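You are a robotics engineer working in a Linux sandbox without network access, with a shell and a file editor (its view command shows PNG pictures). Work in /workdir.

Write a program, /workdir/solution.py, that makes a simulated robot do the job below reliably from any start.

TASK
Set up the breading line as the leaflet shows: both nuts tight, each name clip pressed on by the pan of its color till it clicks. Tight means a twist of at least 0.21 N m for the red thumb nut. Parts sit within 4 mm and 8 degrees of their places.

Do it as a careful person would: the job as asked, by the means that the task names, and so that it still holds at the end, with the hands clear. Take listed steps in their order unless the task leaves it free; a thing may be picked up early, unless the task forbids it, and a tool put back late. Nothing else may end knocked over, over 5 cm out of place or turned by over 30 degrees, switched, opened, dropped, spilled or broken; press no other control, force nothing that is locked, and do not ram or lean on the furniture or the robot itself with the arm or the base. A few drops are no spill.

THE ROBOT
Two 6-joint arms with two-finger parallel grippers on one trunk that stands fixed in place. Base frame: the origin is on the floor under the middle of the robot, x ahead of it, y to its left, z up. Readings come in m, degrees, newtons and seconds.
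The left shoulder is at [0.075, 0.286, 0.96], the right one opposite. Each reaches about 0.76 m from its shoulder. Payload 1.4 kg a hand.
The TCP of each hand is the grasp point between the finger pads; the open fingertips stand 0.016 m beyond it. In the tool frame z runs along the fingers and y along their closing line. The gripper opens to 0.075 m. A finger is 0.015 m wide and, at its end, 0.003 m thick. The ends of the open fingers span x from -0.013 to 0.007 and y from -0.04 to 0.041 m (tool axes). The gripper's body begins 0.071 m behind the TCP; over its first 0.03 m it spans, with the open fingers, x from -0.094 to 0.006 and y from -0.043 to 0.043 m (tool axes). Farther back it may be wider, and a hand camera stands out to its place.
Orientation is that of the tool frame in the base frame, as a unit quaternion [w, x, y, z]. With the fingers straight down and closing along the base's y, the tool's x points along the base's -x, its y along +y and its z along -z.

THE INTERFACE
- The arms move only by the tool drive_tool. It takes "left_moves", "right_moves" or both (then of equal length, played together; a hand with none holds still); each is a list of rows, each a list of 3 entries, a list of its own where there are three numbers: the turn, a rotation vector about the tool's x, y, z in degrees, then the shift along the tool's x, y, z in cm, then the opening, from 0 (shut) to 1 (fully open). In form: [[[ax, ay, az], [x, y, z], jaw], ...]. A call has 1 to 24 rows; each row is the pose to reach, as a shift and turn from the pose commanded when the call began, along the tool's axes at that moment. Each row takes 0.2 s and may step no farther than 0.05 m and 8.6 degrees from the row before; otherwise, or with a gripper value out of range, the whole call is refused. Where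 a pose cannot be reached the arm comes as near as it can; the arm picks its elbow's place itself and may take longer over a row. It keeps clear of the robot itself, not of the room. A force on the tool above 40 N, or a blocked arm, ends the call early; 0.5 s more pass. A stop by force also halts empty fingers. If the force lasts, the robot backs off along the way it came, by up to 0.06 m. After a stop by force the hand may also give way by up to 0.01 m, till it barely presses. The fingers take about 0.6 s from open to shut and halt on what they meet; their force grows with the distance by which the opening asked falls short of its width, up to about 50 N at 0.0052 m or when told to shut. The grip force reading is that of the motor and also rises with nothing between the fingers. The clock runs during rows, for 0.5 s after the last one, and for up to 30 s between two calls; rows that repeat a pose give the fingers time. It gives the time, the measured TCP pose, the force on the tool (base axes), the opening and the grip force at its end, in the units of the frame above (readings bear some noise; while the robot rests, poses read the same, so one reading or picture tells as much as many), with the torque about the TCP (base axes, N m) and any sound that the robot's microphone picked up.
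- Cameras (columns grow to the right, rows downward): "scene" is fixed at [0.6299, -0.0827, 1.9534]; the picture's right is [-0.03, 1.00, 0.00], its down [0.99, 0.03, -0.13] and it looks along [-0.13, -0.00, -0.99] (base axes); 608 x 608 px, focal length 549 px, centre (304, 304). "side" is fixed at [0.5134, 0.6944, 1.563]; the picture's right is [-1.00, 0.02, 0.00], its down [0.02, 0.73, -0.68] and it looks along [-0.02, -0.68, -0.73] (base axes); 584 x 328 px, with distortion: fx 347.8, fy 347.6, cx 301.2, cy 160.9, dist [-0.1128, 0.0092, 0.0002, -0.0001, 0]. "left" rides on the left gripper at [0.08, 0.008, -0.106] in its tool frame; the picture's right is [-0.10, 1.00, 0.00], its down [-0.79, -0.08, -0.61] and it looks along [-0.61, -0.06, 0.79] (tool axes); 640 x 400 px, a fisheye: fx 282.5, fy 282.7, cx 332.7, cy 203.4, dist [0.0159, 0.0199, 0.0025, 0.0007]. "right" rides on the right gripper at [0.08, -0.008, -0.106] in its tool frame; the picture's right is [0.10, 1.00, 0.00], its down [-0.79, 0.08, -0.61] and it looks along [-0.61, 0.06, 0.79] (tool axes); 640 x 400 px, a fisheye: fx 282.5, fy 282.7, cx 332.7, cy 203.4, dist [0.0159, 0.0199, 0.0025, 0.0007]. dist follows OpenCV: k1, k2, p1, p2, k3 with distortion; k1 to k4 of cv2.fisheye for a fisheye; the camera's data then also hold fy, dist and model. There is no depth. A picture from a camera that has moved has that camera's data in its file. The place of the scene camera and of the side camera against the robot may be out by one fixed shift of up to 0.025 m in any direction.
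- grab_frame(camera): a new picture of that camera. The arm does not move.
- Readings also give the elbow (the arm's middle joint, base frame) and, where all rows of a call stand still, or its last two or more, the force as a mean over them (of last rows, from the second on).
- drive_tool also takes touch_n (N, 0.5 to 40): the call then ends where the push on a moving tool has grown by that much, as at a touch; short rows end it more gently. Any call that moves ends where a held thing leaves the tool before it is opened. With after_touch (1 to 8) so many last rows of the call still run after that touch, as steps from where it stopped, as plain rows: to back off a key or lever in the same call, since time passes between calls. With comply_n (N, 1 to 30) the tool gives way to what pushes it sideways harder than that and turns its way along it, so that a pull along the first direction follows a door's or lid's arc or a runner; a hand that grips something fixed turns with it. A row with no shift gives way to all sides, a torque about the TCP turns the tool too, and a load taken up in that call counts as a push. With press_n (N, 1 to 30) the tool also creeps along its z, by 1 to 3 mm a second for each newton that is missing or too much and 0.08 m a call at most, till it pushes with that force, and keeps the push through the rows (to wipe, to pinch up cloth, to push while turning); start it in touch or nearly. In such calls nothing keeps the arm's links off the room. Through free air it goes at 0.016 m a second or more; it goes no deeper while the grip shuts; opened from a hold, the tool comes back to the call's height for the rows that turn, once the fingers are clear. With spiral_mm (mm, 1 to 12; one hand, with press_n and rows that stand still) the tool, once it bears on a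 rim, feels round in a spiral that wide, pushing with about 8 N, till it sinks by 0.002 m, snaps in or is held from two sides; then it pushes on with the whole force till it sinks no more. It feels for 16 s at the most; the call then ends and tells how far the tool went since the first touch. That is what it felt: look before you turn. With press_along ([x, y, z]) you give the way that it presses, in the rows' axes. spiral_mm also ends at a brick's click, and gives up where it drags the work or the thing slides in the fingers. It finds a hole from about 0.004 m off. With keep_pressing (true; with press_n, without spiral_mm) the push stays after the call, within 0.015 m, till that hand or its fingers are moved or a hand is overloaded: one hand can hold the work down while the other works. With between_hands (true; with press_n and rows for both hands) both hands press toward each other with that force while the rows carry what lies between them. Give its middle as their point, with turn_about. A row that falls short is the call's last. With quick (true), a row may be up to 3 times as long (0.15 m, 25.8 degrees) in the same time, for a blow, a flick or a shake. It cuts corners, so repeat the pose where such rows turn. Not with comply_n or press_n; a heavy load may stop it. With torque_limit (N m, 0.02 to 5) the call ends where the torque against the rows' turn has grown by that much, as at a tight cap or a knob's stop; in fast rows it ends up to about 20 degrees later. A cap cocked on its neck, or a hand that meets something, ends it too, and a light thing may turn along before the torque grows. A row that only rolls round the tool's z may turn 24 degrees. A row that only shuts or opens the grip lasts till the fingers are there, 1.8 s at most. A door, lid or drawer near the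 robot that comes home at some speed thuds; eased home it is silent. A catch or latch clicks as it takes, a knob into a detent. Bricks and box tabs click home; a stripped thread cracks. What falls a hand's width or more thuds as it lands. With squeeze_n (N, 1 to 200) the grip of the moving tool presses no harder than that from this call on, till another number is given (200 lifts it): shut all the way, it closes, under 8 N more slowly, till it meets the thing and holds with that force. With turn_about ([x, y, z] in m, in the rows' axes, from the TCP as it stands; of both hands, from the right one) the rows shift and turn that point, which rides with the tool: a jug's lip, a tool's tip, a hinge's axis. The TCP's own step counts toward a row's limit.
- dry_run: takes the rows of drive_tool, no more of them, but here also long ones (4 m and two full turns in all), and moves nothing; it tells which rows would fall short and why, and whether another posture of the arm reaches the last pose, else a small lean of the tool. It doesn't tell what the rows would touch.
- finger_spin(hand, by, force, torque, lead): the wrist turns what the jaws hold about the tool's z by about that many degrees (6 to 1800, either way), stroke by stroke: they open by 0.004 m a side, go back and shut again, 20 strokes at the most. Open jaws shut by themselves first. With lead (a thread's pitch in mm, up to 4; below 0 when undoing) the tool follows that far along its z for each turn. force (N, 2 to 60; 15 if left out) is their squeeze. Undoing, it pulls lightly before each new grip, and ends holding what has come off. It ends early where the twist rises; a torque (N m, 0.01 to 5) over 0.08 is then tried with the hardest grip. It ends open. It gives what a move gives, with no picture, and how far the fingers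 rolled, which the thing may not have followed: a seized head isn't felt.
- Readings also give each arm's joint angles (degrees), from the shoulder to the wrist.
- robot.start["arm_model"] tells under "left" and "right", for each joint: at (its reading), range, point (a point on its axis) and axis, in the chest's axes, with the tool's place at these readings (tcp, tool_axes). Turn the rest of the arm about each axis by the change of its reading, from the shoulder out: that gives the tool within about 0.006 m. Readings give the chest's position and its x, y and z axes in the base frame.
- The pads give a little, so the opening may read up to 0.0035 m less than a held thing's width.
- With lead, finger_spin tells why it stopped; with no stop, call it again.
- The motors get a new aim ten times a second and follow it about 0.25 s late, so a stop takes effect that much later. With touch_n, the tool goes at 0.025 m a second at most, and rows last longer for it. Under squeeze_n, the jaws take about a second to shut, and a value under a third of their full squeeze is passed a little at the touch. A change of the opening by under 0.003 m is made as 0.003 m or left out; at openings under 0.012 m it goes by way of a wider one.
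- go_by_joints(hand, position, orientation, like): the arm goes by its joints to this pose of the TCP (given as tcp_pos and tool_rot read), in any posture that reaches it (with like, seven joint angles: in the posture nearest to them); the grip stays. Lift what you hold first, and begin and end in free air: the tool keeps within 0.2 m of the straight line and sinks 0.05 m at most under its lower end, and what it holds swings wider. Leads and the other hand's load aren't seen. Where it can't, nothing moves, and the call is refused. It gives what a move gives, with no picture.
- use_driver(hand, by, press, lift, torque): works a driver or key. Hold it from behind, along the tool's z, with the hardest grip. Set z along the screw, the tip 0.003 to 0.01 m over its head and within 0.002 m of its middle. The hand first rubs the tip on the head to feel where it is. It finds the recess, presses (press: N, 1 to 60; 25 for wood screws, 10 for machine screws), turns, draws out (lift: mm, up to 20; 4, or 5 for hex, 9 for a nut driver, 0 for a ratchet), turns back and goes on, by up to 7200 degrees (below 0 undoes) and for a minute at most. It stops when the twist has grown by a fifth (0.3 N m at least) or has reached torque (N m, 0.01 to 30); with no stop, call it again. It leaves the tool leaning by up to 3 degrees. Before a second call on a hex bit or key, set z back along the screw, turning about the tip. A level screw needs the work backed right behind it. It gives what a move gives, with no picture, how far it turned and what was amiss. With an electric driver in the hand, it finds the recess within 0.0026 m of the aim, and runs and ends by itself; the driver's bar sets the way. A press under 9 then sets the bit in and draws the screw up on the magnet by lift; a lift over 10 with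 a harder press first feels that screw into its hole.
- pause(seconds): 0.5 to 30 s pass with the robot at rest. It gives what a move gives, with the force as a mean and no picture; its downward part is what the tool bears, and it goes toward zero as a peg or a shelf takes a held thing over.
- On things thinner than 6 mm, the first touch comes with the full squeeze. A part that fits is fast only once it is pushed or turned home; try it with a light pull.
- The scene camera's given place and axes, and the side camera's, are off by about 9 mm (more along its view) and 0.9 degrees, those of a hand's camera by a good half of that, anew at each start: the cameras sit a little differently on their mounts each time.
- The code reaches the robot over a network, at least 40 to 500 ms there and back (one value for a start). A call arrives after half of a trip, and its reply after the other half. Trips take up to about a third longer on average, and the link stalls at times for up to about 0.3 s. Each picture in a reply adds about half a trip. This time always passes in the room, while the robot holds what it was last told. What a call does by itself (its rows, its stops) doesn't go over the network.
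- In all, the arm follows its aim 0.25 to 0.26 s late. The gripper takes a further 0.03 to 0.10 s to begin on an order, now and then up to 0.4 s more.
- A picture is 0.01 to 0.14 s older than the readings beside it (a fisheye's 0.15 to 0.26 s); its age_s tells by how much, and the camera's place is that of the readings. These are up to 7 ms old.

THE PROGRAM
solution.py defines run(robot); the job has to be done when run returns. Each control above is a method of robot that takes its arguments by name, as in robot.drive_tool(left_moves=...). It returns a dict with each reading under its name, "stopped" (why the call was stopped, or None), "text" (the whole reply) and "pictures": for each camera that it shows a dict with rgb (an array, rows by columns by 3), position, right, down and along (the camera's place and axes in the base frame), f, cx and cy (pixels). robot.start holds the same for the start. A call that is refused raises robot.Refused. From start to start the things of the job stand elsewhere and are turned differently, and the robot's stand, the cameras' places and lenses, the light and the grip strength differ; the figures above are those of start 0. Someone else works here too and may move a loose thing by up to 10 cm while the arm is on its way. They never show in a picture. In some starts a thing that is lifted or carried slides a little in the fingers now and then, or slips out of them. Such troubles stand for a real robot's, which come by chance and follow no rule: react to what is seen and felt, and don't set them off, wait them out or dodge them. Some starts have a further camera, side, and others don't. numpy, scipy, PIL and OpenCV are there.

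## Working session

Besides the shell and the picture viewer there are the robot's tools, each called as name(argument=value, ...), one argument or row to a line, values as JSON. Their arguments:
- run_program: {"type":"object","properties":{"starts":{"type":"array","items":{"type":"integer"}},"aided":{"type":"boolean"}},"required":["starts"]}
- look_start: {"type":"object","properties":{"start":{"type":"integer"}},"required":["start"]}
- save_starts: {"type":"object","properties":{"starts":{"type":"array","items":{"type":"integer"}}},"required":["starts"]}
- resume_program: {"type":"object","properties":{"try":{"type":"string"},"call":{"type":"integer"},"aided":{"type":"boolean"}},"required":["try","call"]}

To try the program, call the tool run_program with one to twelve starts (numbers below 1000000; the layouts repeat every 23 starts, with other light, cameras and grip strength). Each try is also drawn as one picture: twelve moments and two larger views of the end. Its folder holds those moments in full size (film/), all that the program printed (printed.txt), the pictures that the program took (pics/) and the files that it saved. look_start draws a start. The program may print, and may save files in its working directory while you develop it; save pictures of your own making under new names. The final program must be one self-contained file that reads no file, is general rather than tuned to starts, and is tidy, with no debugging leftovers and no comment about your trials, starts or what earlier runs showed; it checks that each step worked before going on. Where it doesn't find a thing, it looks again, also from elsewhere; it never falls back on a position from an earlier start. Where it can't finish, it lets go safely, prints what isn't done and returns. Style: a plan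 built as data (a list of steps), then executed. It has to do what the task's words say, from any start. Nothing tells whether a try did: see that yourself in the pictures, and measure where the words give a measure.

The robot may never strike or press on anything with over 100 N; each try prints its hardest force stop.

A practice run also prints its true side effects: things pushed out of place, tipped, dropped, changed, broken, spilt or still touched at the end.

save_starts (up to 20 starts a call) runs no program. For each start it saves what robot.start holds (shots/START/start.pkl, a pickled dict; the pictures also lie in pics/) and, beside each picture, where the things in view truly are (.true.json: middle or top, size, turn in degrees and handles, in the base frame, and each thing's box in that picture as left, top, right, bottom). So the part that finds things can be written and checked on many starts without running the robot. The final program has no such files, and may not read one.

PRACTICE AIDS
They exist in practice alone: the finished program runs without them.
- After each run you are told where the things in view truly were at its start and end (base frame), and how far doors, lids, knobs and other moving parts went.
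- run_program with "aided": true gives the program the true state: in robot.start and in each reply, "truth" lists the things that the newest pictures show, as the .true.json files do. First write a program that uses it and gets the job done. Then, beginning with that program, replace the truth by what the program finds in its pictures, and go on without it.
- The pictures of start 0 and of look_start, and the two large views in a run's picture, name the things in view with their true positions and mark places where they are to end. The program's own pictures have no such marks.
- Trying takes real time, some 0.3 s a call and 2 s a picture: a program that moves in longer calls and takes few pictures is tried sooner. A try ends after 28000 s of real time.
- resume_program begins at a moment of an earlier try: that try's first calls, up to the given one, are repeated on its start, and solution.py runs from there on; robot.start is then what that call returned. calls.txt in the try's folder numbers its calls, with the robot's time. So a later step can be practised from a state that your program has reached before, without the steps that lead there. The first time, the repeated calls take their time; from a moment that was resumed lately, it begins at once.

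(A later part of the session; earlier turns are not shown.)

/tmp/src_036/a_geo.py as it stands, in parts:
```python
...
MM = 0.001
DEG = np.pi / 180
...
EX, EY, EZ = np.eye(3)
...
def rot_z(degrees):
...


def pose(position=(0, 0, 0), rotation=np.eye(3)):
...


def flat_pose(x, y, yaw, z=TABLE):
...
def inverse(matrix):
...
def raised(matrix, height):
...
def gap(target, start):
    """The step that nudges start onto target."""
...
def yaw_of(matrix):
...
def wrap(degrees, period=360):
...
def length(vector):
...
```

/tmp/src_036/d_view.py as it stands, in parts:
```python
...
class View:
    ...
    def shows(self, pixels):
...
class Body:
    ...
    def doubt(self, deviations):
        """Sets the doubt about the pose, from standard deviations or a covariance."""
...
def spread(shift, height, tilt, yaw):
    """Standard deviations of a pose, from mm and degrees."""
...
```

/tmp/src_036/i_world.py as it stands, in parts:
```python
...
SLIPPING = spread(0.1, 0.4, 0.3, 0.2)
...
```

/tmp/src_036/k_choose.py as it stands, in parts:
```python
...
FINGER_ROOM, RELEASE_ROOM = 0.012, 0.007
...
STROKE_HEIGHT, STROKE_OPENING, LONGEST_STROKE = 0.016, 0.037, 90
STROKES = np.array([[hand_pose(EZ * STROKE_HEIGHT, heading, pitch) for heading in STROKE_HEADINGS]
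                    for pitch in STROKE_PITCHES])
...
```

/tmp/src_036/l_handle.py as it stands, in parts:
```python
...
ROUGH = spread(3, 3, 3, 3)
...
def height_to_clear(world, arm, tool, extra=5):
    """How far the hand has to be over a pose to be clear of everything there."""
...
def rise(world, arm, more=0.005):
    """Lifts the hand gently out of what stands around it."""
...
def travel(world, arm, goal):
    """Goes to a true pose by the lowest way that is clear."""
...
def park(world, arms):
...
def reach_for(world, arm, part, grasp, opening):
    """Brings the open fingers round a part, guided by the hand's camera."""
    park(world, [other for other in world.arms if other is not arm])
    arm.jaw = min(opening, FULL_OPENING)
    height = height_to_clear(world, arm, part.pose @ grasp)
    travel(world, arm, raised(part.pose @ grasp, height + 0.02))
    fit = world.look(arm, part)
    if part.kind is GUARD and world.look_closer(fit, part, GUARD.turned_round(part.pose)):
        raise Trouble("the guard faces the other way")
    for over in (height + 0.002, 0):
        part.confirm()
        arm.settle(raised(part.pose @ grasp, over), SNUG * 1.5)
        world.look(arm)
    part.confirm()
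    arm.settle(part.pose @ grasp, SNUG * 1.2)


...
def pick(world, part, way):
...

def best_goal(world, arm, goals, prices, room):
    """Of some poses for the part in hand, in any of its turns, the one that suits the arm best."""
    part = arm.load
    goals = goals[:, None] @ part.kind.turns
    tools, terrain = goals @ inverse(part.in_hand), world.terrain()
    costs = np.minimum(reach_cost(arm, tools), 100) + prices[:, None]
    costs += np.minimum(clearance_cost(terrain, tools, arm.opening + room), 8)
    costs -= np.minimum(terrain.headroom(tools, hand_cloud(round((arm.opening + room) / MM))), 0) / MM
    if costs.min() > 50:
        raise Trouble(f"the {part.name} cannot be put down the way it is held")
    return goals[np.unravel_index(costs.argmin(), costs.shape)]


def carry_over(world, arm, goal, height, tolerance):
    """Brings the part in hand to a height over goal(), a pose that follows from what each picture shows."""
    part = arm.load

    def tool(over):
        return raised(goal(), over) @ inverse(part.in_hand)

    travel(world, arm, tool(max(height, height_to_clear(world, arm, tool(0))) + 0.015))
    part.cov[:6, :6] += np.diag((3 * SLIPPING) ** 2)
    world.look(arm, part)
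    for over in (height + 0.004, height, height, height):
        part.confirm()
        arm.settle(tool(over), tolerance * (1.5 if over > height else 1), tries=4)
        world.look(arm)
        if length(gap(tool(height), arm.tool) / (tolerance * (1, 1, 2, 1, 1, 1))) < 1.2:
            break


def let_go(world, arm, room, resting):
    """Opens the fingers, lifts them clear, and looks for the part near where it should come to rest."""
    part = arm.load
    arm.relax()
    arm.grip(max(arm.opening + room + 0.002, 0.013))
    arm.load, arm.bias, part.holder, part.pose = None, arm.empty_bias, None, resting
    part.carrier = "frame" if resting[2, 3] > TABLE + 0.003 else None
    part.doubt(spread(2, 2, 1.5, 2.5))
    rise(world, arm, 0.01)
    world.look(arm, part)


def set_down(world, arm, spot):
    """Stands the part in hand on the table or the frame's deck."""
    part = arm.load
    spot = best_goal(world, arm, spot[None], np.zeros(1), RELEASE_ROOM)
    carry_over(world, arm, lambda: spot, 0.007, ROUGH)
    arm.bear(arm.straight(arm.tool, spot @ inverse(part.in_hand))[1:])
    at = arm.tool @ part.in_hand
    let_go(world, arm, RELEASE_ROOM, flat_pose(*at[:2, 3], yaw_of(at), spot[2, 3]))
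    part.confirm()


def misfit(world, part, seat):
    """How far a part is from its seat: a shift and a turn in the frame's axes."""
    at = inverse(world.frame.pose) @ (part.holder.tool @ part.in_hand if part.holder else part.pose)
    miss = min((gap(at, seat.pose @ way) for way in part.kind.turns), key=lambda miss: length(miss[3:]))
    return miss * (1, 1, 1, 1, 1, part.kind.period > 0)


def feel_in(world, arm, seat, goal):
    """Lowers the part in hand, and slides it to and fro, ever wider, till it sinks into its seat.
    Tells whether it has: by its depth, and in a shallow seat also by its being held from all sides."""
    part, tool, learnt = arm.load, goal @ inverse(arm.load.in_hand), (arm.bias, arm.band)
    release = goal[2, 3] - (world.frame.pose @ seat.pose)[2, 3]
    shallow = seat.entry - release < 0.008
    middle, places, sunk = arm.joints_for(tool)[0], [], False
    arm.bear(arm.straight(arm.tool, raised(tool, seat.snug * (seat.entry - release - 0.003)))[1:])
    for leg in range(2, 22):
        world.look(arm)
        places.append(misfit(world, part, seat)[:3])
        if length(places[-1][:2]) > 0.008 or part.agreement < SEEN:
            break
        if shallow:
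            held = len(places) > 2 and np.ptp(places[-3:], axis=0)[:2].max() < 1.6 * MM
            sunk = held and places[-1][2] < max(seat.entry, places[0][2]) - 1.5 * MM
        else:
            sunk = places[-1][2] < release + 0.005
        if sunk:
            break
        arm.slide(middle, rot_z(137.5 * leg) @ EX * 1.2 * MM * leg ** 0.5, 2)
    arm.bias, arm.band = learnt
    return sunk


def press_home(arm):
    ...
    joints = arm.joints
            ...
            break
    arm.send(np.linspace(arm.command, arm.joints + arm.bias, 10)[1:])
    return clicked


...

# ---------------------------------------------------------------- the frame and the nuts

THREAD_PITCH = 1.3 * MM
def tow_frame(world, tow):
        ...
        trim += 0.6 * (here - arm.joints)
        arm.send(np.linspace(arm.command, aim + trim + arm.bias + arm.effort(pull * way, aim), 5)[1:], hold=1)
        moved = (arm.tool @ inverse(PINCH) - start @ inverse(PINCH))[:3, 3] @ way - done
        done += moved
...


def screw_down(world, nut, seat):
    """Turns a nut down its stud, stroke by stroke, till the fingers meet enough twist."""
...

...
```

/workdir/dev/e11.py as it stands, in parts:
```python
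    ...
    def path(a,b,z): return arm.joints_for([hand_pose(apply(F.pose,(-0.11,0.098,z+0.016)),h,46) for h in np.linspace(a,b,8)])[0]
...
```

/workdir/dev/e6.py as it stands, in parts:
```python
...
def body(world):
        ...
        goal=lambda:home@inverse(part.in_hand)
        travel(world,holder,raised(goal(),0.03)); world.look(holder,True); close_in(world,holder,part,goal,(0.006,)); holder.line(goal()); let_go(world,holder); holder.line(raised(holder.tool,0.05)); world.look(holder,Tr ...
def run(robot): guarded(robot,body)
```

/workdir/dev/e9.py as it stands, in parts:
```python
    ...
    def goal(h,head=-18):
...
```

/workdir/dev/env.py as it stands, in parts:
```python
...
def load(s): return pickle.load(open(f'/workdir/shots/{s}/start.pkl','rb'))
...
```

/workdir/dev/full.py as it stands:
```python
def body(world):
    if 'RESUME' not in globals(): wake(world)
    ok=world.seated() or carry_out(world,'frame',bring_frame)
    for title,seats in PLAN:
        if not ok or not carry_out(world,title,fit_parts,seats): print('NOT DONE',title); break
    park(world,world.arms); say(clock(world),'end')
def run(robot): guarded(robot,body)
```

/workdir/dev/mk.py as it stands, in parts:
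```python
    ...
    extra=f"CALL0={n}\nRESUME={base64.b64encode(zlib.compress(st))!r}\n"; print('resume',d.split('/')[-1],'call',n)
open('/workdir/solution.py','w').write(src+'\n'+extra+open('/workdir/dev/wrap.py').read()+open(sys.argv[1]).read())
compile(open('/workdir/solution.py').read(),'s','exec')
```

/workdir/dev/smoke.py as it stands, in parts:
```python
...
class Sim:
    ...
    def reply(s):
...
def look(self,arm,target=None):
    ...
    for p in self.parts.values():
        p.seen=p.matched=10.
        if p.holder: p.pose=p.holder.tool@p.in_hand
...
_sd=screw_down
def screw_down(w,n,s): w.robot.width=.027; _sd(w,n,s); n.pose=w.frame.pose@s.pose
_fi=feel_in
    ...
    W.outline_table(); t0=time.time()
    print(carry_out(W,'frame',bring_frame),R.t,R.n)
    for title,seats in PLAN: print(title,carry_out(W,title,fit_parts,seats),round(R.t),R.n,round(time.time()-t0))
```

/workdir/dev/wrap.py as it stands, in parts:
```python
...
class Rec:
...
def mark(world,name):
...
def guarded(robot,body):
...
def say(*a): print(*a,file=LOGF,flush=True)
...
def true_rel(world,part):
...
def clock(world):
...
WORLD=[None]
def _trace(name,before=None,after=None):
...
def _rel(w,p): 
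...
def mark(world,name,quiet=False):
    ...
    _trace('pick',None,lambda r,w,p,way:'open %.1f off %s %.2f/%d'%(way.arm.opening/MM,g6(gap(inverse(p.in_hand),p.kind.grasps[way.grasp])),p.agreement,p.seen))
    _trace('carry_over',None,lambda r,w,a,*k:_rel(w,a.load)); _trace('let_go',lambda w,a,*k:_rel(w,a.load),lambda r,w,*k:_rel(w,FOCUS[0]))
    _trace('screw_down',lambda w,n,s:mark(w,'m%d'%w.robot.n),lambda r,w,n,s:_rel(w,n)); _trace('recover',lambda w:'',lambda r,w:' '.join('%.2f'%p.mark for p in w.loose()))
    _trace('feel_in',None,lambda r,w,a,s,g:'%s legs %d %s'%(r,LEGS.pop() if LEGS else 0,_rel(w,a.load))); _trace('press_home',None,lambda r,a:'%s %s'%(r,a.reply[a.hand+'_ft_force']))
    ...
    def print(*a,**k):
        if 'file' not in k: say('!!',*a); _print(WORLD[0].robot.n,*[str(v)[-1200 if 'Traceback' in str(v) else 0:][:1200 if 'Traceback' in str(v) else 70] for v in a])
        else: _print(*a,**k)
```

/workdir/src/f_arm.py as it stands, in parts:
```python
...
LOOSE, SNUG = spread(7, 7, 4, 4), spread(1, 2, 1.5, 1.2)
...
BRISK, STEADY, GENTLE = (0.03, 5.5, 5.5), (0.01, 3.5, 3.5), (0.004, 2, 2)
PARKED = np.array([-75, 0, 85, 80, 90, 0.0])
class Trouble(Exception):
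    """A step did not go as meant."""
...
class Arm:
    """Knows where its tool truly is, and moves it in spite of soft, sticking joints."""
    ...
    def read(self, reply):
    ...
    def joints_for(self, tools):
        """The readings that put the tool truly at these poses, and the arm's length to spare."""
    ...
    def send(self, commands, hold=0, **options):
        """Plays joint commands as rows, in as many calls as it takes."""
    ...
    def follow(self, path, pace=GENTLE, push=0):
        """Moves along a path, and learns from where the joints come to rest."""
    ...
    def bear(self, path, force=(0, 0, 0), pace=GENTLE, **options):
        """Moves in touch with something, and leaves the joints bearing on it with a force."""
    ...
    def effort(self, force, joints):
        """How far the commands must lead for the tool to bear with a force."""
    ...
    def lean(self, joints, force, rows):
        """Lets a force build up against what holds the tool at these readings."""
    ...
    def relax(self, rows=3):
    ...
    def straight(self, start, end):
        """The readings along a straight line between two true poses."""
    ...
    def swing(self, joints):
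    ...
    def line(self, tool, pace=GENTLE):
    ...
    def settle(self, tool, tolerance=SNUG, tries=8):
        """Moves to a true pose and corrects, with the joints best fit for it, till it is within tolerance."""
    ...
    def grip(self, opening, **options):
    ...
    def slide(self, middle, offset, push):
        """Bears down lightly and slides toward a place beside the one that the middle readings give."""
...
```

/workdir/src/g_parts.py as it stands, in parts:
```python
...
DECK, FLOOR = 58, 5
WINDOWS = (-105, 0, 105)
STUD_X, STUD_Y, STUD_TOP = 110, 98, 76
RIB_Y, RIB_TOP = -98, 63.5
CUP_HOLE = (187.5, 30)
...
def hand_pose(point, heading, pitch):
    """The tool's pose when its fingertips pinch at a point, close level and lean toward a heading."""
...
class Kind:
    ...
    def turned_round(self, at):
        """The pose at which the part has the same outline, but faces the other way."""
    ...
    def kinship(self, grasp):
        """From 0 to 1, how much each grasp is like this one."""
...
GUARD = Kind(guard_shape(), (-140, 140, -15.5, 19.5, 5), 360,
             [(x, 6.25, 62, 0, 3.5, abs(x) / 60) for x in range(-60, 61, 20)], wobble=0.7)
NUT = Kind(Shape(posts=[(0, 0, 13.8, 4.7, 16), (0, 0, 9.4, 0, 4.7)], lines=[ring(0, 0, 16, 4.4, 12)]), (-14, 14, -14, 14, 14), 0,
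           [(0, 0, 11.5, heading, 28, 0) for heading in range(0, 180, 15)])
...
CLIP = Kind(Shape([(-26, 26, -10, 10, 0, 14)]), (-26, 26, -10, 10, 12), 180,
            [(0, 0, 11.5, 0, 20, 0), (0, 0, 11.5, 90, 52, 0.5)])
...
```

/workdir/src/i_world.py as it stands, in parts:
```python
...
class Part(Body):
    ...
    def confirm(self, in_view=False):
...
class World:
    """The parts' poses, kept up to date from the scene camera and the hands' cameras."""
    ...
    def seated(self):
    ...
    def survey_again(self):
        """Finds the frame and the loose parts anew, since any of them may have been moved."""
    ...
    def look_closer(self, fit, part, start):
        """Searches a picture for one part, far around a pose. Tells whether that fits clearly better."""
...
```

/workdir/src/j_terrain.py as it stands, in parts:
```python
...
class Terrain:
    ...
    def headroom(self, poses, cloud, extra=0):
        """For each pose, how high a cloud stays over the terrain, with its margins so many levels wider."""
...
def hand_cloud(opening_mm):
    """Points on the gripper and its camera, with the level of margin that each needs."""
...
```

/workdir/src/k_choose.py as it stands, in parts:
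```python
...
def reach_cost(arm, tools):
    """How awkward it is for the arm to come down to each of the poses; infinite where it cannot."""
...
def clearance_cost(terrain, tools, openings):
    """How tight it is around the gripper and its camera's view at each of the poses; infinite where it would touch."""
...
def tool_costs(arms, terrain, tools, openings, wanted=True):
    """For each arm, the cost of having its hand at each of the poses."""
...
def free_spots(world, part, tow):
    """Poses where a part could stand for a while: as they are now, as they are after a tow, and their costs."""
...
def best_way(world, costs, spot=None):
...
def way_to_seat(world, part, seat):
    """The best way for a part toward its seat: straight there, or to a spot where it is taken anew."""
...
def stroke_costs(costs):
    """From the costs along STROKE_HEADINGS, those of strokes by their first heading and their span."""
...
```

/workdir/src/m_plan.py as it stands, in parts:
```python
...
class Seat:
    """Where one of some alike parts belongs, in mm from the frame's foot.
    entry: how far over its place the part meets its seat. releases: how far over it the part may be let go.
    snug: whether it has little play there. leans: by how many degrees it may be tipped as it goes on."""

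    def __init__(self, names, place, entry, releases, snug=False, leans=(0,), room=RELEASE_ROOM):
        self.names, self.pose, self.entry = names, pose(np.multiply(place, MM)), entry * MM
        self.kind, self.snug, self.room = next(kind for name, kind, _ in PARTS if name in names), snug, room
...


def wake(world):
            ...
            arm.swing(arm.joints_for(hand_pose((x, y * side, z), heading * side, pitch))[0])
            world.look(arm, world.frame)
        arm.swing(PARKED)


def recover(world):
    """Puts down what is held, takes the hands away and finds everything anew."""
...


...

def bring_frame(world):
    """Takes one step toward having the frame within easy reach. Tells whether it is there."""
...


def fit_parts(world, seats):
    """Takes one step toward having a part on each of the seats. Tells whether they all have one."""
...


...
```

```bash
cd /workdir; python - <<'E'
s=open('src/l_handle.py').read()
def sub(a,b):
    global s; assert s.count(a)==1,a; s=s.replace(a,b)
def between(a,b,new):
    global s; i,j=s.index(a),s.index(b) if b else len(s); s=s[:i]+new+s[j:]
sub('''    fit = world.look(arm, part)
    if part.kind is GUARD and world.look_closer(fit, part, GUARD.turned_round(part.pose)):
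        raise Trouble("the guard faces the other way")
    for over in (height + 0.002, 0):
        part.confirm()
        arm.settle(raised(part.pose @ grasp, over), SNUG * 1.5)
        world.look(arm)
    part.confirm()
''','''    world.look(arm, part)
    part.confirm(in_view=True)
    for over in (height + 0.002, 0):
        arm.settle(raised(part.pose @ grasp, over), SNUG * 1.5)
        world.look(arm)
        part.confirm()
''')
between('def best_goal','def let_go','''def best_goal(world, arm, goals, prices, room):
    """Of some poses for the part in hand, in any of its turns, the one that suits the arm best."""
    part = arm.load
    goals = goals[:, None] @ part.kind.turns
    tools, terrain = goals @ inverse(part.in_hand), world.terrain()
    costs = np.minimum(reach_cost(arm, tools), 100) + prices[:, None]
    costs += np.minimum(clearance_cost(terrain, tools, arm.opening + room), 8)
    costs -= np.minimum(terrain.headroom(tools, hand_cloud(round((arm.opening + room) / MM))), 0) / MM
    best = np.unravel_index(costs.argmin(), costs.shape)
    if costs[best] > 50:
        raise Trouble(f"the {part.name} cannot be put down the way it is held")
    return goals[best]


def carry_over(world, arm, goal, height):
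    """Brings the part in hand to safely more than a height over a pose, and looks."""
    part, tool = arm.load, goal @ inverse(arm.load.in_hand)
    travel(world, arm, raised(tool, max(height, height_to_clear(world, arm, tool)) + 0.015))
    part.cov[:6, :6] += np.diag((3 * SLIPPING) ** 2)
    world.look(arm, part)


def close_in(world, arm, goal, height, tolerance):
    """Brings the part in hand to a height over goal(), a pose that follows from what each picture shows."""
    def tool(over):
        return raised(goal(), over) @ inverse(arm.load.in_hand)

    for over in (height + 0.004, height, height, height):
        arm.settle(tool(over), tolerance * (1.5 if over > height else 1), tries=4)
        world.look(arm)
        if length(gap(tool(height), arm.tool) / (tolerance * (1, 1, 2, 1, 1, 1))) < 1.2:
            break


''')
between('def set_down','def misfit','''def set_down(world, arm, spots, prices):
    """Stands the part in hand on the table or the frame's deck, at the best of some spots."""
    part, spot = arm.load, best_goal(world, arm, spots, prices, RELEASE_ROOM)
    carry_over(world, arm, spot, 0.007)
    close_in(world, arm, lambda: spot, 0.007, ROUGH)
    arm.bear(arm.straight(arm.tool, spot @ inverse(part.in_hand))[1:])
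    at = arm.tool @ part.in_hand
    let_go(world, arm, RELEASE_ROOM, flat_pose(*at[:2, 3], yaw_of(at), spot[2, 3]))
    part.confirm()


''')
between('def feel_in','# ---------------------------------------------------------------- the frame and the nuts','''def held_fast(world, arm, seat):
    """Whether the part in hand stays put when it is pushed to either side."""
    joints, places = arm.joints, []
    for side in (-1, 1):
        arm.lean(joints, 3.5 * side * arm.tool[:3, 1] - 1.5 * EZ, 4)
        world.look(arm)
        places.append(misfit(world, arm.load, seat)[:2])
    arm.lean(joints, -1.5 * EZ, 3)
    return length(places[1] - places[0]) < 3 * MM


def feel_in(world, arm, seat, goal):
    """Lowers the part in hand, and slides it to and fro, ever wider, till it sinks into its seat.
    Tells whether it has: by its depth, and in a shallow seat also by its being held fast."""
    part, tool, learnt = arm.load, goal @ inverse(arm.load.in_hand), (arm.bias, arm.band)
    release = goal[2, 3] - (world.frame.pose @ seat.pose)[2, 3]
    middle, places, level, sunk = arm.joints_for(tool)[0], [], seat.entry, False
    arm.bear(arm.straight(arm.tool, raised(tool, seat.snug * (seat.entry - release - 0.003)))[1:])
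    for leg in range(2, 22):
        world.look(arm)
        *place, height = misfit(world, part, seat)[:3]
        places.append(place)
        if length(place) > 0.008 or part.missing:
            break
        if seat.entry - release > 0.008:
            sunk = height < release + 0.005
        elif height < level - 2.5 * MM or len(places) > 3 and np.ptp(places[-4:], axis=0).max() < 1.6 * MM:
            sunk, level, places = held_fast(world, arm, seat), height, []
        if sunk:
            break
        level = max(level, height)
        arm.slide(middle, rot_z(137.5 * leg) @ EX * 1.2 * MM * leg ** 0.5, 2)
    arm.bias, arm.band = learnt
    return sunk


def press_home(arm):
    """Pushes the clip in hand down ever harder. Tells whether it has clicked."""
    joints = arm.joints
    for push in (6, 10, 14, 18, 22, 26, 29, 32):
        arm.lean(joints, -push * EZ, 5)
        if clicked := "snap" in arm.heard or "click" in arm.heard:
            break
    arm.relax(9)
    return clicked


def insert(world, arm, seat):
    """Puts the part in hand on its seat and lets it go."""
    part, frame = arm.load, world.frame
    local = inverse(frame.pose) @ best_goal(world, arm, frame.pose @ seat.goals, seat.prices, seat.room)
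    hover = max(seat.entry + 0.004 - (local - seat.pose)[2, 3], 0.002)
    for _ in range(4):
        carry_over(world, arm, frame.pose @ local, hover)
        part.confirm()
        close_in(world, arm, lambda: frame.pose @ local, hover, seat.tolerance)
        part.confirm()
        frame.confirm()
        arm.heard = ""
        if feel_in(world, arm, seat, frame.pose @ local) and (seat.kind is not CLIP or press_home(arm)):
            turned = min(part.kind.turns, key=lambda way: length(gap(local, seat.pose @ way)[3:]))
            return let_go(world, arm, seat.room, raised(frame.pose @ seat.pose @ turned, seat.thread))
        arm.relax()
        arm.line(raised(arm.tool, 0.012))
    raise Trouble(f"the {part.name} does not go onto its seat")


''')
sub('    arm.send(np.linspace(arm.command, arm.joints + arm.bias, 10)[1:])\n','    arm.relax(9)\n')
sub('        arm.send(np.linspace(arm.command, aim + trim + arm.bias + arm.effort(pull * way, aim), 5)[1:], hold=1)\n','        arm.lean(aim + trim, pull * way, 4)\n')
between('def screw_down',None,'''def screw_down(world, nut):
    """Turns a nut down its stud, stroke by stroke, till the fingers meet enough twist."""
    seat = nut.seat
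    costs, firsts, spans = stroke_costs(tool_costs(world.arms, world.terrain(nut), world.frame.pose @ seat.pose @ STROKES, STROKE_OPENING))
    if costs.min() > 100:
        raise Trouble(f"the {nut.name} cannot be turned from here")
    hand, pitch, first, span = np.unravel_index(costs.argmin(), costs.shape)
    arm, stroke = world.arms[hand], STROKES[pitch, firsts[first]:firsts[first] + spans[span] + 1][::-1]
    advance = THREAD_PITCH * spans[span] * 6 / 360

    def place(height):
        return raised(world.frame.pose @ seat.pose, height)

    def find_nut(height):
        nut.pose = place(height)
        nut.doubt(spread(0.3, 0.7, 0.2, 0))
        world.look(arm)
        nut.confirm()
        return max(misfit(world, nut, seat)[2], 0)

    height = np.clip(misfit(world, nut, seat)[2], 0, seat.thread)
    nut.pose = place(height)
    nut.doubt(spread(0.3, 0.7, 0.2, 0))
    reach_for(world, arm, nut, stroke[0], STROKE_OPENING)
    twists, stalls = [], 0
    for count in range(int(0.011 / advance)):
        if count % 4 == 0:
            height = find_nut(height)
        arm.grip(0, squeeze_n=200 if stalls else 25)
        arm.bear(arm.joints_for(place(height) @ stroke)[0][1:], -EZ * (count < 6), STEADY)
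        twists.append(arm.reply[arm.hand + "_torque"][2])
        twist = twists[-1] - np.median(twists[:8])
        stalls += bool(twist > 0.13 and height < 0.0015)
        arm.jaw = STROKE_OPENING
        arm.relax()
        nut.tight = stalls > 2 and twist > 0.25
        if nut.tight:
            break
        height = max(height - advance, 0)
        arm.follow(arm.joints_for(place(height) @ stroke[::-1])[0][1:], STEADY)
    find_nut(height)
    rise(world, arm)
    if not nut.tight:
        raise Trouble(f"the {nut.name} does not get tight")


''')
open('src/l_handle.py','w').write(s)

s=open('src/m_plan.py').read()
sub('''leans: by how many degrees it may be tipped as it goes on."""''','''leans: by how many degrees it may be tipped as it goes on.
    thread: how far over its place it comes to rest before it is screwed down."""''')
sub('room=RELEASE_ROOM):','room=RELEASE_ROOM, thread=0):')
sub('self.names, self.pose, self.entry = names, pose(np.multiply(place, MM)), entry * MM','self.names, self.pose, self.entry, self.thread = names, pose(np.multiply(place, MM)), entry * MM, thread * MM')
between('def recover','def bring_frame','''def check_guard(world):
    """Looks at the guard from close above to tell which way it faces."""
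    guard = world.parts["guard"]
    views = np.array([hand_pose(guard.pose[:3, 3] + (ahead, 0, 0.17), heading, 0)
                      for ahead in (-0.05, -0.08, -0.02) for heading in (0, -20, 20)])
    costs = np.array([reach_cost(arm, views) for arm in world.arms]) + np.arange(len(views)) / 4
    way = best_way(world, costs[..., None])
    travel(world, way.arm, views[way.grasp])
    fit = world.look(way.arm, guard)
    world.look_closer(fit, guard, GUARD.turned_round(guard.pose))
    guard.confirm(in_view=True)
    return True


def put_back(world, arm):
    """Stands the part in hand where it came from, or else near there."""
    part = arm.load
    spots, _, costs = free_spots(world, part, None)
    costs += np.minimum(reach_cost(arm, spots[:, None] @ part.kind.turns @ inverse(part.in_hand)).min(1), 100)
    best = costs.argsort()[:30]
    set_down(world, arm, np.vstack([[part.taken_from], spots[best]]), np.r_[0, costs[best]])


def recover(world):
    """Puts down what is held, takes the hands away and finds everything anew."""
    for arm in world.arms:
        if arm.load and arm.opening > 0.001:
            try:
                put_back(world, arm)
            except Trouble as trouble:
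                print(trouble)
        if part := arm.load:
            arm.load, arm.bias, part.holder, part.carrier = None, arm.empty_bias, None, None
            part.pose = flat_pose(*part.pose[:2, 3], yaw_of(part.pose))
        if np.abs(arm.joints - PARKED).max() > 10:
            arm.relax()
            arm.grip(max(arm.jaw, arm.opening + 0.008))
            rise(world, arm, 0.02)
    park(world, world.arms)
    world.survey_again()


def move(world, part, way, seat=None):
    """Takes a part to its seat, or to the way's spot. A grasp that has gone wrong is less liked from then on."""
    part.taken_from = part.pose
    try:
        pick(world, part, way)
        if way.spot is None:
            insert(world, way.arm, seat)
        else:
            set_down(world, way.arm, way.spot[None], np.zeros(1))
            part.moves += 1
    except Trouble:
        part.mishaps[way.arm.hand] += part.kind.kinship(way.grasp)
        raise


''')
between('def fit_parts',None,'''def sits(world, part, seat):
    miss = misfit(world, part, seat)
    miss[2] -= 0 if part.tight else np.clip(miss[2], 0, seat.thread)
    return not part.missing and length(miss[:2]) < 0.004 and abs(miss[2]) < 0.004 and length(miss[3:]) < 6 * DEG


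def fit_parts(world, seats):
    """Takes one step toward having a part on each of the seats. Tells whether they all have one."""
    empty = [seat for seat in seats if not any(part.seat is seat for part in world.parts.values())]
    options = [(way_to_seat(world, world.parts[name], seat), world.parts[name], seat)
               for seat in empty for name in seat.names if not world.parts[name].seat]
    if not options:
        return True
    way, part, seat = min(options, key=lambda option: option[0].cost)
    if not np.isfinite(way.cost):
        raise Trouble(f"the {part.name} cannot be reached")
    move(world, part, way, seat)
    if way.spot is None:
        if not sits(world, part, seat):
            raise Trouble(f"the {part.name} does not sit right")
        part.seat = seat
    return False


def tighten_nuts(world):
    for nut in world.seated():
        if nut.kind is NUT and not nut.tight:
            screw_down(world, nut)
    return True


def inspect(world):
    """Takes the hands away, and makes sure from above that all parts still sit where they belong."""
    park(world, world.arms)
    world.survey_again()
    if astray := [part.name for part in world.seated() if not sits(world, part, part.seat)]:
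        raise Trouble("out of place: " + ", ".join(astray))
    return True


NUTS, BRIDGES = ("nut 1", "nut 2"), ("bridge 1", "bridge 2")
PLAN = [
    ("find the parts", wake),
    ("see which way the splash guard faces", check_guard),
    ("bring the frame within reach", bring_frame),
    ("set the splash guard on its studs", fit_parts,
     [Seat(["guard"], (0, STUD_Y, DECK), 18, [8], True, range(-24, 25, 4), 0.018)]),
    ("set the thumb nuts on the studs", fit_parts,
     [Seat(NUTS, (x, STUD_Y, 64), 12, [6], True, thread=7) for x in (-STUD_X, STUD_X)]),
    ("tighten the thumb nuts", tighten_nuts),
    ("hang the pans in the frame", fit_parts,
     [Seat([name], (x, 0, 10), 48, [12, 18, 24]) for name, x in zip(("white pan", "yellow pan", "orange pan"), WINDOWS)]),
    ("lay the grids in their pans", fit_parts,
     [Seat([name], (x, 0, 14), 46, [1, 8, 15, 22]) for name, x in zip(("sifting grid", "draining grid"), WINDOWS)]),
    ("set the drip bridges over the joints", fit_parts,
     [Seat(BRIDGES, (x, 0, 49.5), 10.5, [1]) for x in (-52.5, 52.5)]),
    ("press the name clips on", fit_parts,
     [Seat([name], (x, RIB_Y, DECK), 5.5, [1], True)
      for name, x in zip(("starch clip", "egg clip", "crumbs clip"), WINDOWS)]),
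    ("stand the fork cup in its hole", fit_parts, [Seat(["cup"], (*CUP_HOLE, FLOOR), 53, [2, 12, 22])]),
    ("check the whole line", inspect),
]
SEATS = tuple(seat for _, _, *lists in PLAN for seats in lists for seat in seats)


def carry_out(world, title, step, *arguments):
    """Repeats a step till it reports its end, and recovers from troubles on the way."""
    troubles = 0
    for _ in range(20):
        try:
            if troubles and world.troubled:
                recover(world)
            world.troubled = False
            if troubles > 5:
                break
            if step(world, *arguments):
                return True
        except (Trouble, world.robot.Refused) as trouble:
            print(f"Trouble in '{title}': {trouble}")
            troubles, world.troubled = troubles + 1, True
    return False


def run(robot):
    world = World(robot)
    for done, step in enumerate(PLAN):
        if not carry_out(world, *step):
            print("Not done:", "; ".join(title for title, *_ in PLAN[done:]))
            return
    print("The breading line is set up.")
''')
sub('''            world.look(arm, world.frame)
        arm.swing(PARKED)
''','''            world.look(arm, world.frame)
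        arm.swing(PARKED)
    return True
''')
open('src/m_plan.py','w').write(s)

s=open('dev/wrap.py').read()
sub("_trace('carry_over',None,lambda r,w,a,*k:_rel(w,a.load))","_trace('close_in',None,lambda r,w,a,*k:_rel(w,a.load)); _trace('held_fast',None,lambda r,w,a,s:'%s %s'%(r,_rel(w,a.load))); _trace('check_guard',None,lambda r,w:_rel(w,w.parts['guard'])); _trace('inspect',None,lambda r,w:' '.join('%.2f/%d'%(p.agreement,p.seen) for p in w.seated()))")
sub("_trace('screw_down',lambda w,n,s:mark(w,'m%d'%w.robot.n),lambda r,w,n,s:_rel(w,n))","_trace('screw_down',lambda w,n:(FOCUS.__setitem__(0,n),mark(w,'m%d'%w.robot.n),n.name)[2],lambda r,w,n:_rel(w,n))")
sub("        if 'file' not in k: say('!!',*a); _print(WORLD[0].robot.n,*[str(v)[-1200 if 'Traceback' in str(v) else 0:][:1200 if 'Traceback' in str(v) else 70] for v in a])",
    "        if 'file' not in k: say('!!',*a); _print(WORLD[0].robot.n,*[str(v)[-1200:] if 'Traceback' in str(v) else str(v).split(\"': \")[-1][:60] for v in a])")
s+='''
_bear=Arm.bear
def _bear2(self,path,force=(0,0,0),pace=GENTLE,**k):
    _bear(self,path,force,pace,**k)
    if pace is STEADY: say(clock(WORLD[0]),'stroke',self.hand,'T',self.reply[self.hand+'_torque'],'F',self.reply[self.hand+'_ft_force'],'o%.1f'%(self.opening/MM),'miss',self.joints-path[-1],true_rel(WORLD[0],FOCUS[0]))
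Arm.bear=_bear2
'''
open('dev/wrap.py','w').write(s)
open('dev/short.py','w').write('''def screw_down(world,nut):
    say(clock(world),'skip screw',_rel(world,nut)); nut.tight=True
_sits=sits
def sits(world,part,seat):
    t,part.tight=part.tight,False; r=_sits(world,part,seat); part.tight=t; return r
''')
open('dev/full.py','w').write('''def body(world):
    first=0 if 'RESUME' not in globals() else 3 if world.seated() else 2
    for step in PLAN[first:globals().get('LAST',99)]:
        if not carry_out(world,*step): print('NOT DONE',step[0]); break
    say(clock(world),'end')
def run(robot): guarded(robot,body)
''')
s=open('dev/errs.py').read(); s=s.replace('carry_over','close_in'); open('dev/errs.py','w').write(s)
s=open('dev/smoke.py').read()
sub("def screw_down(w,n,s): w.robot.width=.027; _sd(w,n,s); n.pose=w.frame.pose@s.pose","def screw_down(w,n):\n    w.robot.width=.027\n    try: _sd(w,n)\n    except Trouble as e: print(e)\n    n.pose=w.frame.pose@n.seat.pose; n.tight=True")
sub("p.seen=p.matched=10.","p.seen=p.matched=20.")
between("    print(carry_out(W,'frame'",None,"    for step in PLAN[1:]: print(step[0],carry_out(W,*step),round(R.t),R.n,round(time.time()-t0))\n")
open('dev/smoke.py','w').write(s)
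E
cat dev/env.py; export OMP_NUM_THREADS=1 OPENBLAS_NUM_THREADS=1; time python dev/t_plan.py 2>&1 | sort -n | cut -c1-420
```

```text
import pickle,json,glob,sys,time,os
for _f in [f[9:] for f in sorted(glob.glob('/workdir/src/*.py'))]+['dev/models.py']: exec(compile(open('/workdir/'+_f).read(),_f,'exec'))
np.set_printoptions(suppress=True,precision=2,linewidth=220)
def load(s): return pickle.load(open(f'/workdir/shots/{s}/start.pkl','rb'))
def truth(s):
    out={}
    for c in ('scene','side','left','right'):
        try: t=json.load(open(f'/workdir/shots/{s}/pics/000_{c}.true.json'))['things']
        except FileNotFoundError: continue
        for o in t: out[(o['name'],tuple(o['centre']))]=o
    return [o for o in out.values() if o['name'] in KIND]
def toolpose(d,h):
    q=d[h+'_tool_rot']; return pose(d[h+'_tcp_pos'],Rotation.from_quat([q[1],q[2],q[3],q[0]]).as_matrix())
def g6(v): return np.r_[v[:3]/MM,v[3:]/DEG]
def draw(fit,sc=2,rot=True,gamma=0.8):
    im=cv2.resize((255*(fit.view.rgb/255.)**gamma).astype('u1'),None,fx=sc,fy=sc,interpolation=cv2.INTER_CUBIC)
    if len(fit.owner)>=10:
        px=fit.linearise(fit.state)[0]
        for p,m in zip(px,getattr(fit,'match',np.zeros(len(px)))):
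            cv2.circle(im,tuple(int(v) for v in ((p+.5)*sc-.5)*8),6,(0,255,0) if m>0.3 else (255,0,255),-1,cv2.LINE_AA,3)
    return im[::-1,::-1].copy() if rot and fit.view.fisheye else im
def sheet(ims,nc,out='/workdir/v/a.png'):
    h=max(i.shape[0] for i in ims);w=max(i.shape[1] for i in ims)
    ims=[cv2.copyMakeBorder(i,0,h-i.shape[0],0,w-i.shape[1],0) for i in ims]
    while len(ims)%nc: ims.append(np.zeros_like(ims[0]))
    cv2.imwrite(out,np.vstack([np.hstack(ims[i:i+nc]) for i in range(0,len(ims),nc)])[...,::-1])
def rough_mask(view,tool,opening):
    cam=inverse(view.stated)@tool
    g=opening/2/MM
    hulls=[[(x,s*(g+y),z) for x,y,z in[(8,-2,20),(-14,-2,20),(8,5,20),(-14,5,20),(10,-3,-70),(-90,-3,-70),(10,32,-60),(-90,32,-60)]] for s in(-1,1)]
    hulls+=[[(x,y,z) for x in(-100,10) for y in(-62,62) for z in(-66,-160)]]
    for h in hulls:
        h=np.array(h)*MM; t=np.linspace(0,1,7)[:,None,None,None]
        P=(h[:,None]*t+h[None]*(1-t)).reshape(-1,3)
        cv2.fillConvexPoly(view.usable,cv2.convexHull(view.project(apply(cam,P)).astype('i4')),0)
def ray(view,px):
    p=(np.asarray(px,float)-view.centre)/view.focal; r=length(p); a=r.copy() if np.ndim(r) else r
    if view.fisheye:
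        for _ in range(20): a=r/np.polyval([*view.dist[3::-1],1],a**2)
        return np.r_[p/r*np.sin(a),np.cos(a)]
    return unit(np.r_[p,1])
def runlog(name): return pickle.load(open(f'/workdir/runs/{name}/log.pkl','rb'))
SH={k:build(k) for k in PAR}
def scene_fit(s,view):
    bodies=[Body(o['name'],SH[KIND[o['name']]],true_pose(o),spread(.5,.2,.1,.3)) for o in truth(s%23)]
    return Fit(view,view.stated,np.diag(spread(14,16,.6,.6)**2),bodies).solve(search=True)
def scenes():
    for s in range(40): yield s,View(load(s)['pictures']['scene'])
    for f in sorted(glob.glob('/workdir/runs/01[23]_*')):
        st,log=runlog(os.path.basename(f)); yield int(f.split('start')[1]),View([d for n,k,d in log if n=='grab_frame' and k['camera']=='scene'][0]['pictures']['scene'])
TN={'frame':'breading frame','white pan':'white breading pan','yellow pan':'yellow breading pan','orange pan':'orange breading pan','guard':'splash guard','bridge':'drip bridge','nut':'red thumb nut','egg clip':'egg name clip','crumbs clip':'crumbs name clip','starch clip':'starch name clip','cup':'fork cup'}
def tname(n): n=n.rstrip(' 12'); return TN.get(n,n)
def true_of(part,things,to_true=np.eye(4)):
    return min([o for o in things if o['name']==tname(part.name)],key=lambda o:length(true_pose(o)[:2,3]-(to_true@part.pose)[:2,3]))
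class Fake:
    def __init__(s,start): s.start=start; s.next=None
    def grab_frame(s,camera): return s.next
0 egg clip>aside 6; guard>deck 11; tow l35 (0.52 -0.04 -74); |; nut 2>relay R0 7; [L50 -12+90 4]; nut 1>relay L28 20; nut 1 R41 8; [R50 -264+48 8]; yellow pan>relay L50t15 12 25s
1 nut 2>aside 6; guard>deck 13; tow r20 (0.52 -0.17 -82); |; guard R28 8; [R50 -258+48 7]; nut 1 L41 11; [L50 12+66 6]; yellow pan>relay L50 9; **sifting grid FAIL pick inf**; egg clip R41 8 19s
2 nut 2>aside 7; egg clip>aside 5; starch clip>aside 7; guard>deck 15; tow l35 (0.56 0.05 -77); |; guard L35 9; [L50 6+72 5]; nut 1>relay L28 24; nut 1 R50 17; [R50 -258+18 21]; yellow pan>relay L54 10; sifting grid R41 9; bridge 2 R41 9; cup>relay R65 14 27s
3 draining grid>aside 7; nut 2>aside 6; guard>deck 12; tow r35 (0.53 -0.12 -95); |; guard R35 7; [R50 102+66 5]; nut 1 L46 11; [L50 36+42 9]; yellow pan>relay L50 10; sifting grid>relay R54 11 23s
4 guard>deck 13; tow l20 (0.55 0.04 -81); |; guard L35 8; [L50 6+72 5]; nut 2 R46 14; [R50 -258+36 10]; yellow pan>relay L54 12; sifting grid>relay R50t15 10; bridge 1>relay R54 12 25s
5 egg clip>aside 6; guard>deck 12; tow l35 (0.53 0.07 -80); |; guard L35 6; [L50 0+78 5]; nut 1>relay L28 23; nut 1 R46 12; [R50 -258+36 10]; sifting grid>relay R50t-15 13; bridge 1>relay R0 6 19s
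6 egg clip>aside 8; crumbs clip>aside 9; starch clip>aside 9; cup>aside 6; guard>deck 7; tow r35 (0.54 -0.20 98); |; [R0 150+90 5]; [L50 144+90 4]; white pan>relay L10 6; yellow pan>relay L54 13; **yellow pan FAIL pick 0**; draining grid>relay R54 13; **sifting grid FAIL pick inf**; crumbs clip R41 7 35s
7 guard>deck 14; tow l41 (0.55 0.04 -82); |; guard L35 8; [L50 12+66 5]; nut 2 R46 12; [R50 -258+36 10]; yellow pan>relay L50 9; sifting grid>relay R50t-15 12; bridge 1 R41 9 21s
8 nut 2>aside 5; egg clip>aside 6; starch clip>aside 6; guard>deck 11; tow r35 (0.49 -0.03 -85); |; [L50 -6+84 4]; [R50 -258+66 5]; yellow pan L28t15 7; sifting grid>relay R50 9 19s
9 bridge 1>aside 6; nut 2>aside 7; egg clip>aside 6; crumbs clip>aside 6; starch clip>aside 7; guard>deck 13; tow l35 (0.55 0.01 -73); |; guard L35 7; [L50 -6+84 4]; nut 2 R46 16; [R50 -258+24 15]; yellow pan>relay L59 13; sifting grid>relay R41 9 23s
10 bridge 2>aside 5; nut 2>aside 5; egg clip>aside 6; crumbs clip>aside 8; starch clip>aside 9; guard>deck 7; tow r35 (0.49 -0.18 92); |; [R0 -204+90 5]; [L50 -222+90 4]; white pan>relay L10 9; yellow pan>relay L46 16; **yellow pan FAIL pick 1**; sifting grid R35 7; draining grid>relay R46 12 37s
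11 nut 2>aside 7; egg clip>aside 6; crumbs clip>aside 5; guard>deck 13; tow r50 (0.52 -0.00 -83); |; guard L41 7; [L50 0+78 5]; nut 1>relay L28 13; nut 1 R41 6; [R50 102+54 7]; yellow pan>relay L50 9; draining grid R35t15 6; sifting grid R35 7; bridge 1>relay R50 10 29s
12 starch clip>aside 5; guard>deck 12; tow r41 (0.52 -0.12 -92); |; guard R35 7; [R50 -258+66 5]; nut 2>relay R0 13; nut 2 L41 8; [L50 24+54 7]; yellow pan>relay L50 9; draining grid>relay R46 7; sifting grid>relay R50 11 25s
13 guard>deck 15; tow l41 (0.55 0.10 -87); |; guard L35 9; [L50 18+60 6]; nut 1>relay L0 17; nut 1 R46 12; [R50 102+42 9]; yellow pan>relay L50 8; sifting grid>relay R46 10; bridge 1>relay R10 6 26s
14 draining grid>aside 5; crumbs clip>aside 5; starch clip>aside 5; guard>deck 11; tow l35 (0.48 0.03 -90); |; [R50 102+78 5]; [L50 0+84 4] 15s
15 nut 1>aside 7; nut 2>aside 7; egg clip>aside 7; crumbs clip>aside 6; starch clip>aside 6; guard>deck 16; tow l54 (0.52 0.05 -95); |; guard R35 10; [L50 18+60 6]; [R50 102+72 5]; yellow pan L35t15 8; sifting grid>relay R54t-15 13; bridge 2>relay R46t15 11 23s
16 nut 1>aside 5; egg clip>aside 8; crumbs clip>aside 6; starch clip>aside 6; guard>deck 11; tow r35 (0.48 0.01 -89); |; [L50 0+78 4]; [R46 102+72 5]; yellow pan>relay L50 9; draining grid>relay R50t-15 12; sifting grid>relay R46t15 12 32s
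17 nut 1>aside 5; nut 2>aside 6; crumbs clip>aside 8; guard>deck 10; tow l20 (0.48 0.14 -94); |; [L50 12+66 5]; nut 1 R41 6; [R50 -258+78 4]; yellow pan L41 9; sifting grid>relay R54t30 17; bridge 1>relay R0 5 19s
18 crumbs clip>aside 5; starch clip>aside 5; guard>deck 13; tow l28 (0.51 0.17 -98); |; guard L10 8; [L50 30+48 7]; nut 1 L41 8; [R50 -258+72 5]; yellow pan>relay L50 8; sifting grid>relay R41 8; bridge 1>relay R28 7 23s
19 crumbs clip>aside 7; tow l41 (0.48 0.04 85); |; [L0 -72+78 5]; [R50 -48+90 4]; yellow pan>relay L50 7; egg clip>relay L-25 8; cup>relay R46 7 22s
20 bridge 1>aside 9; egg clip>aside 7; starch clip>aside 7; guard>deck 13; tow l35 (0.56 0.06 -73); |; guard L35 6; [L50 0+78 5]; nut 1>relay L41 27; nut 1>relay R20 25; nut 1>relay R20 25; **nut 1 FAIL pick 0**; [R50 84+18 7520]; yellow pan>relay L50 9; sifting grid>relay R54t15 19; sifting grid R41 8; bridge 2>relay R20 8 29s
21 guard>deck 8; tow l35 (0.47 0.18 -96); |; [L50 18+60 6]; [R50 102+84 4]; sifting grid>relay R46 7 15s
22 nut 2>aside 9; egg clip>aside 5; crumbs clip>aside 6; starch clip>aside 6; guard>deck 16; tow l41 (0.54 0.03 -85); |; guard L35 9; [L50 12+66 5]; nut 2>relay L0 24; nut 2>relay L0 24; nut 2>relay L0 24; **nut 2 FAIL pick 0**; [R50 102+48 8]; yellow pan>relay L59 15; draining grid R41 8; sifting grid R41 9; bridge 2 R41t-15 10 34s
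real	4m55.055s
user	8m26.127s
sys	0m51.334s
```

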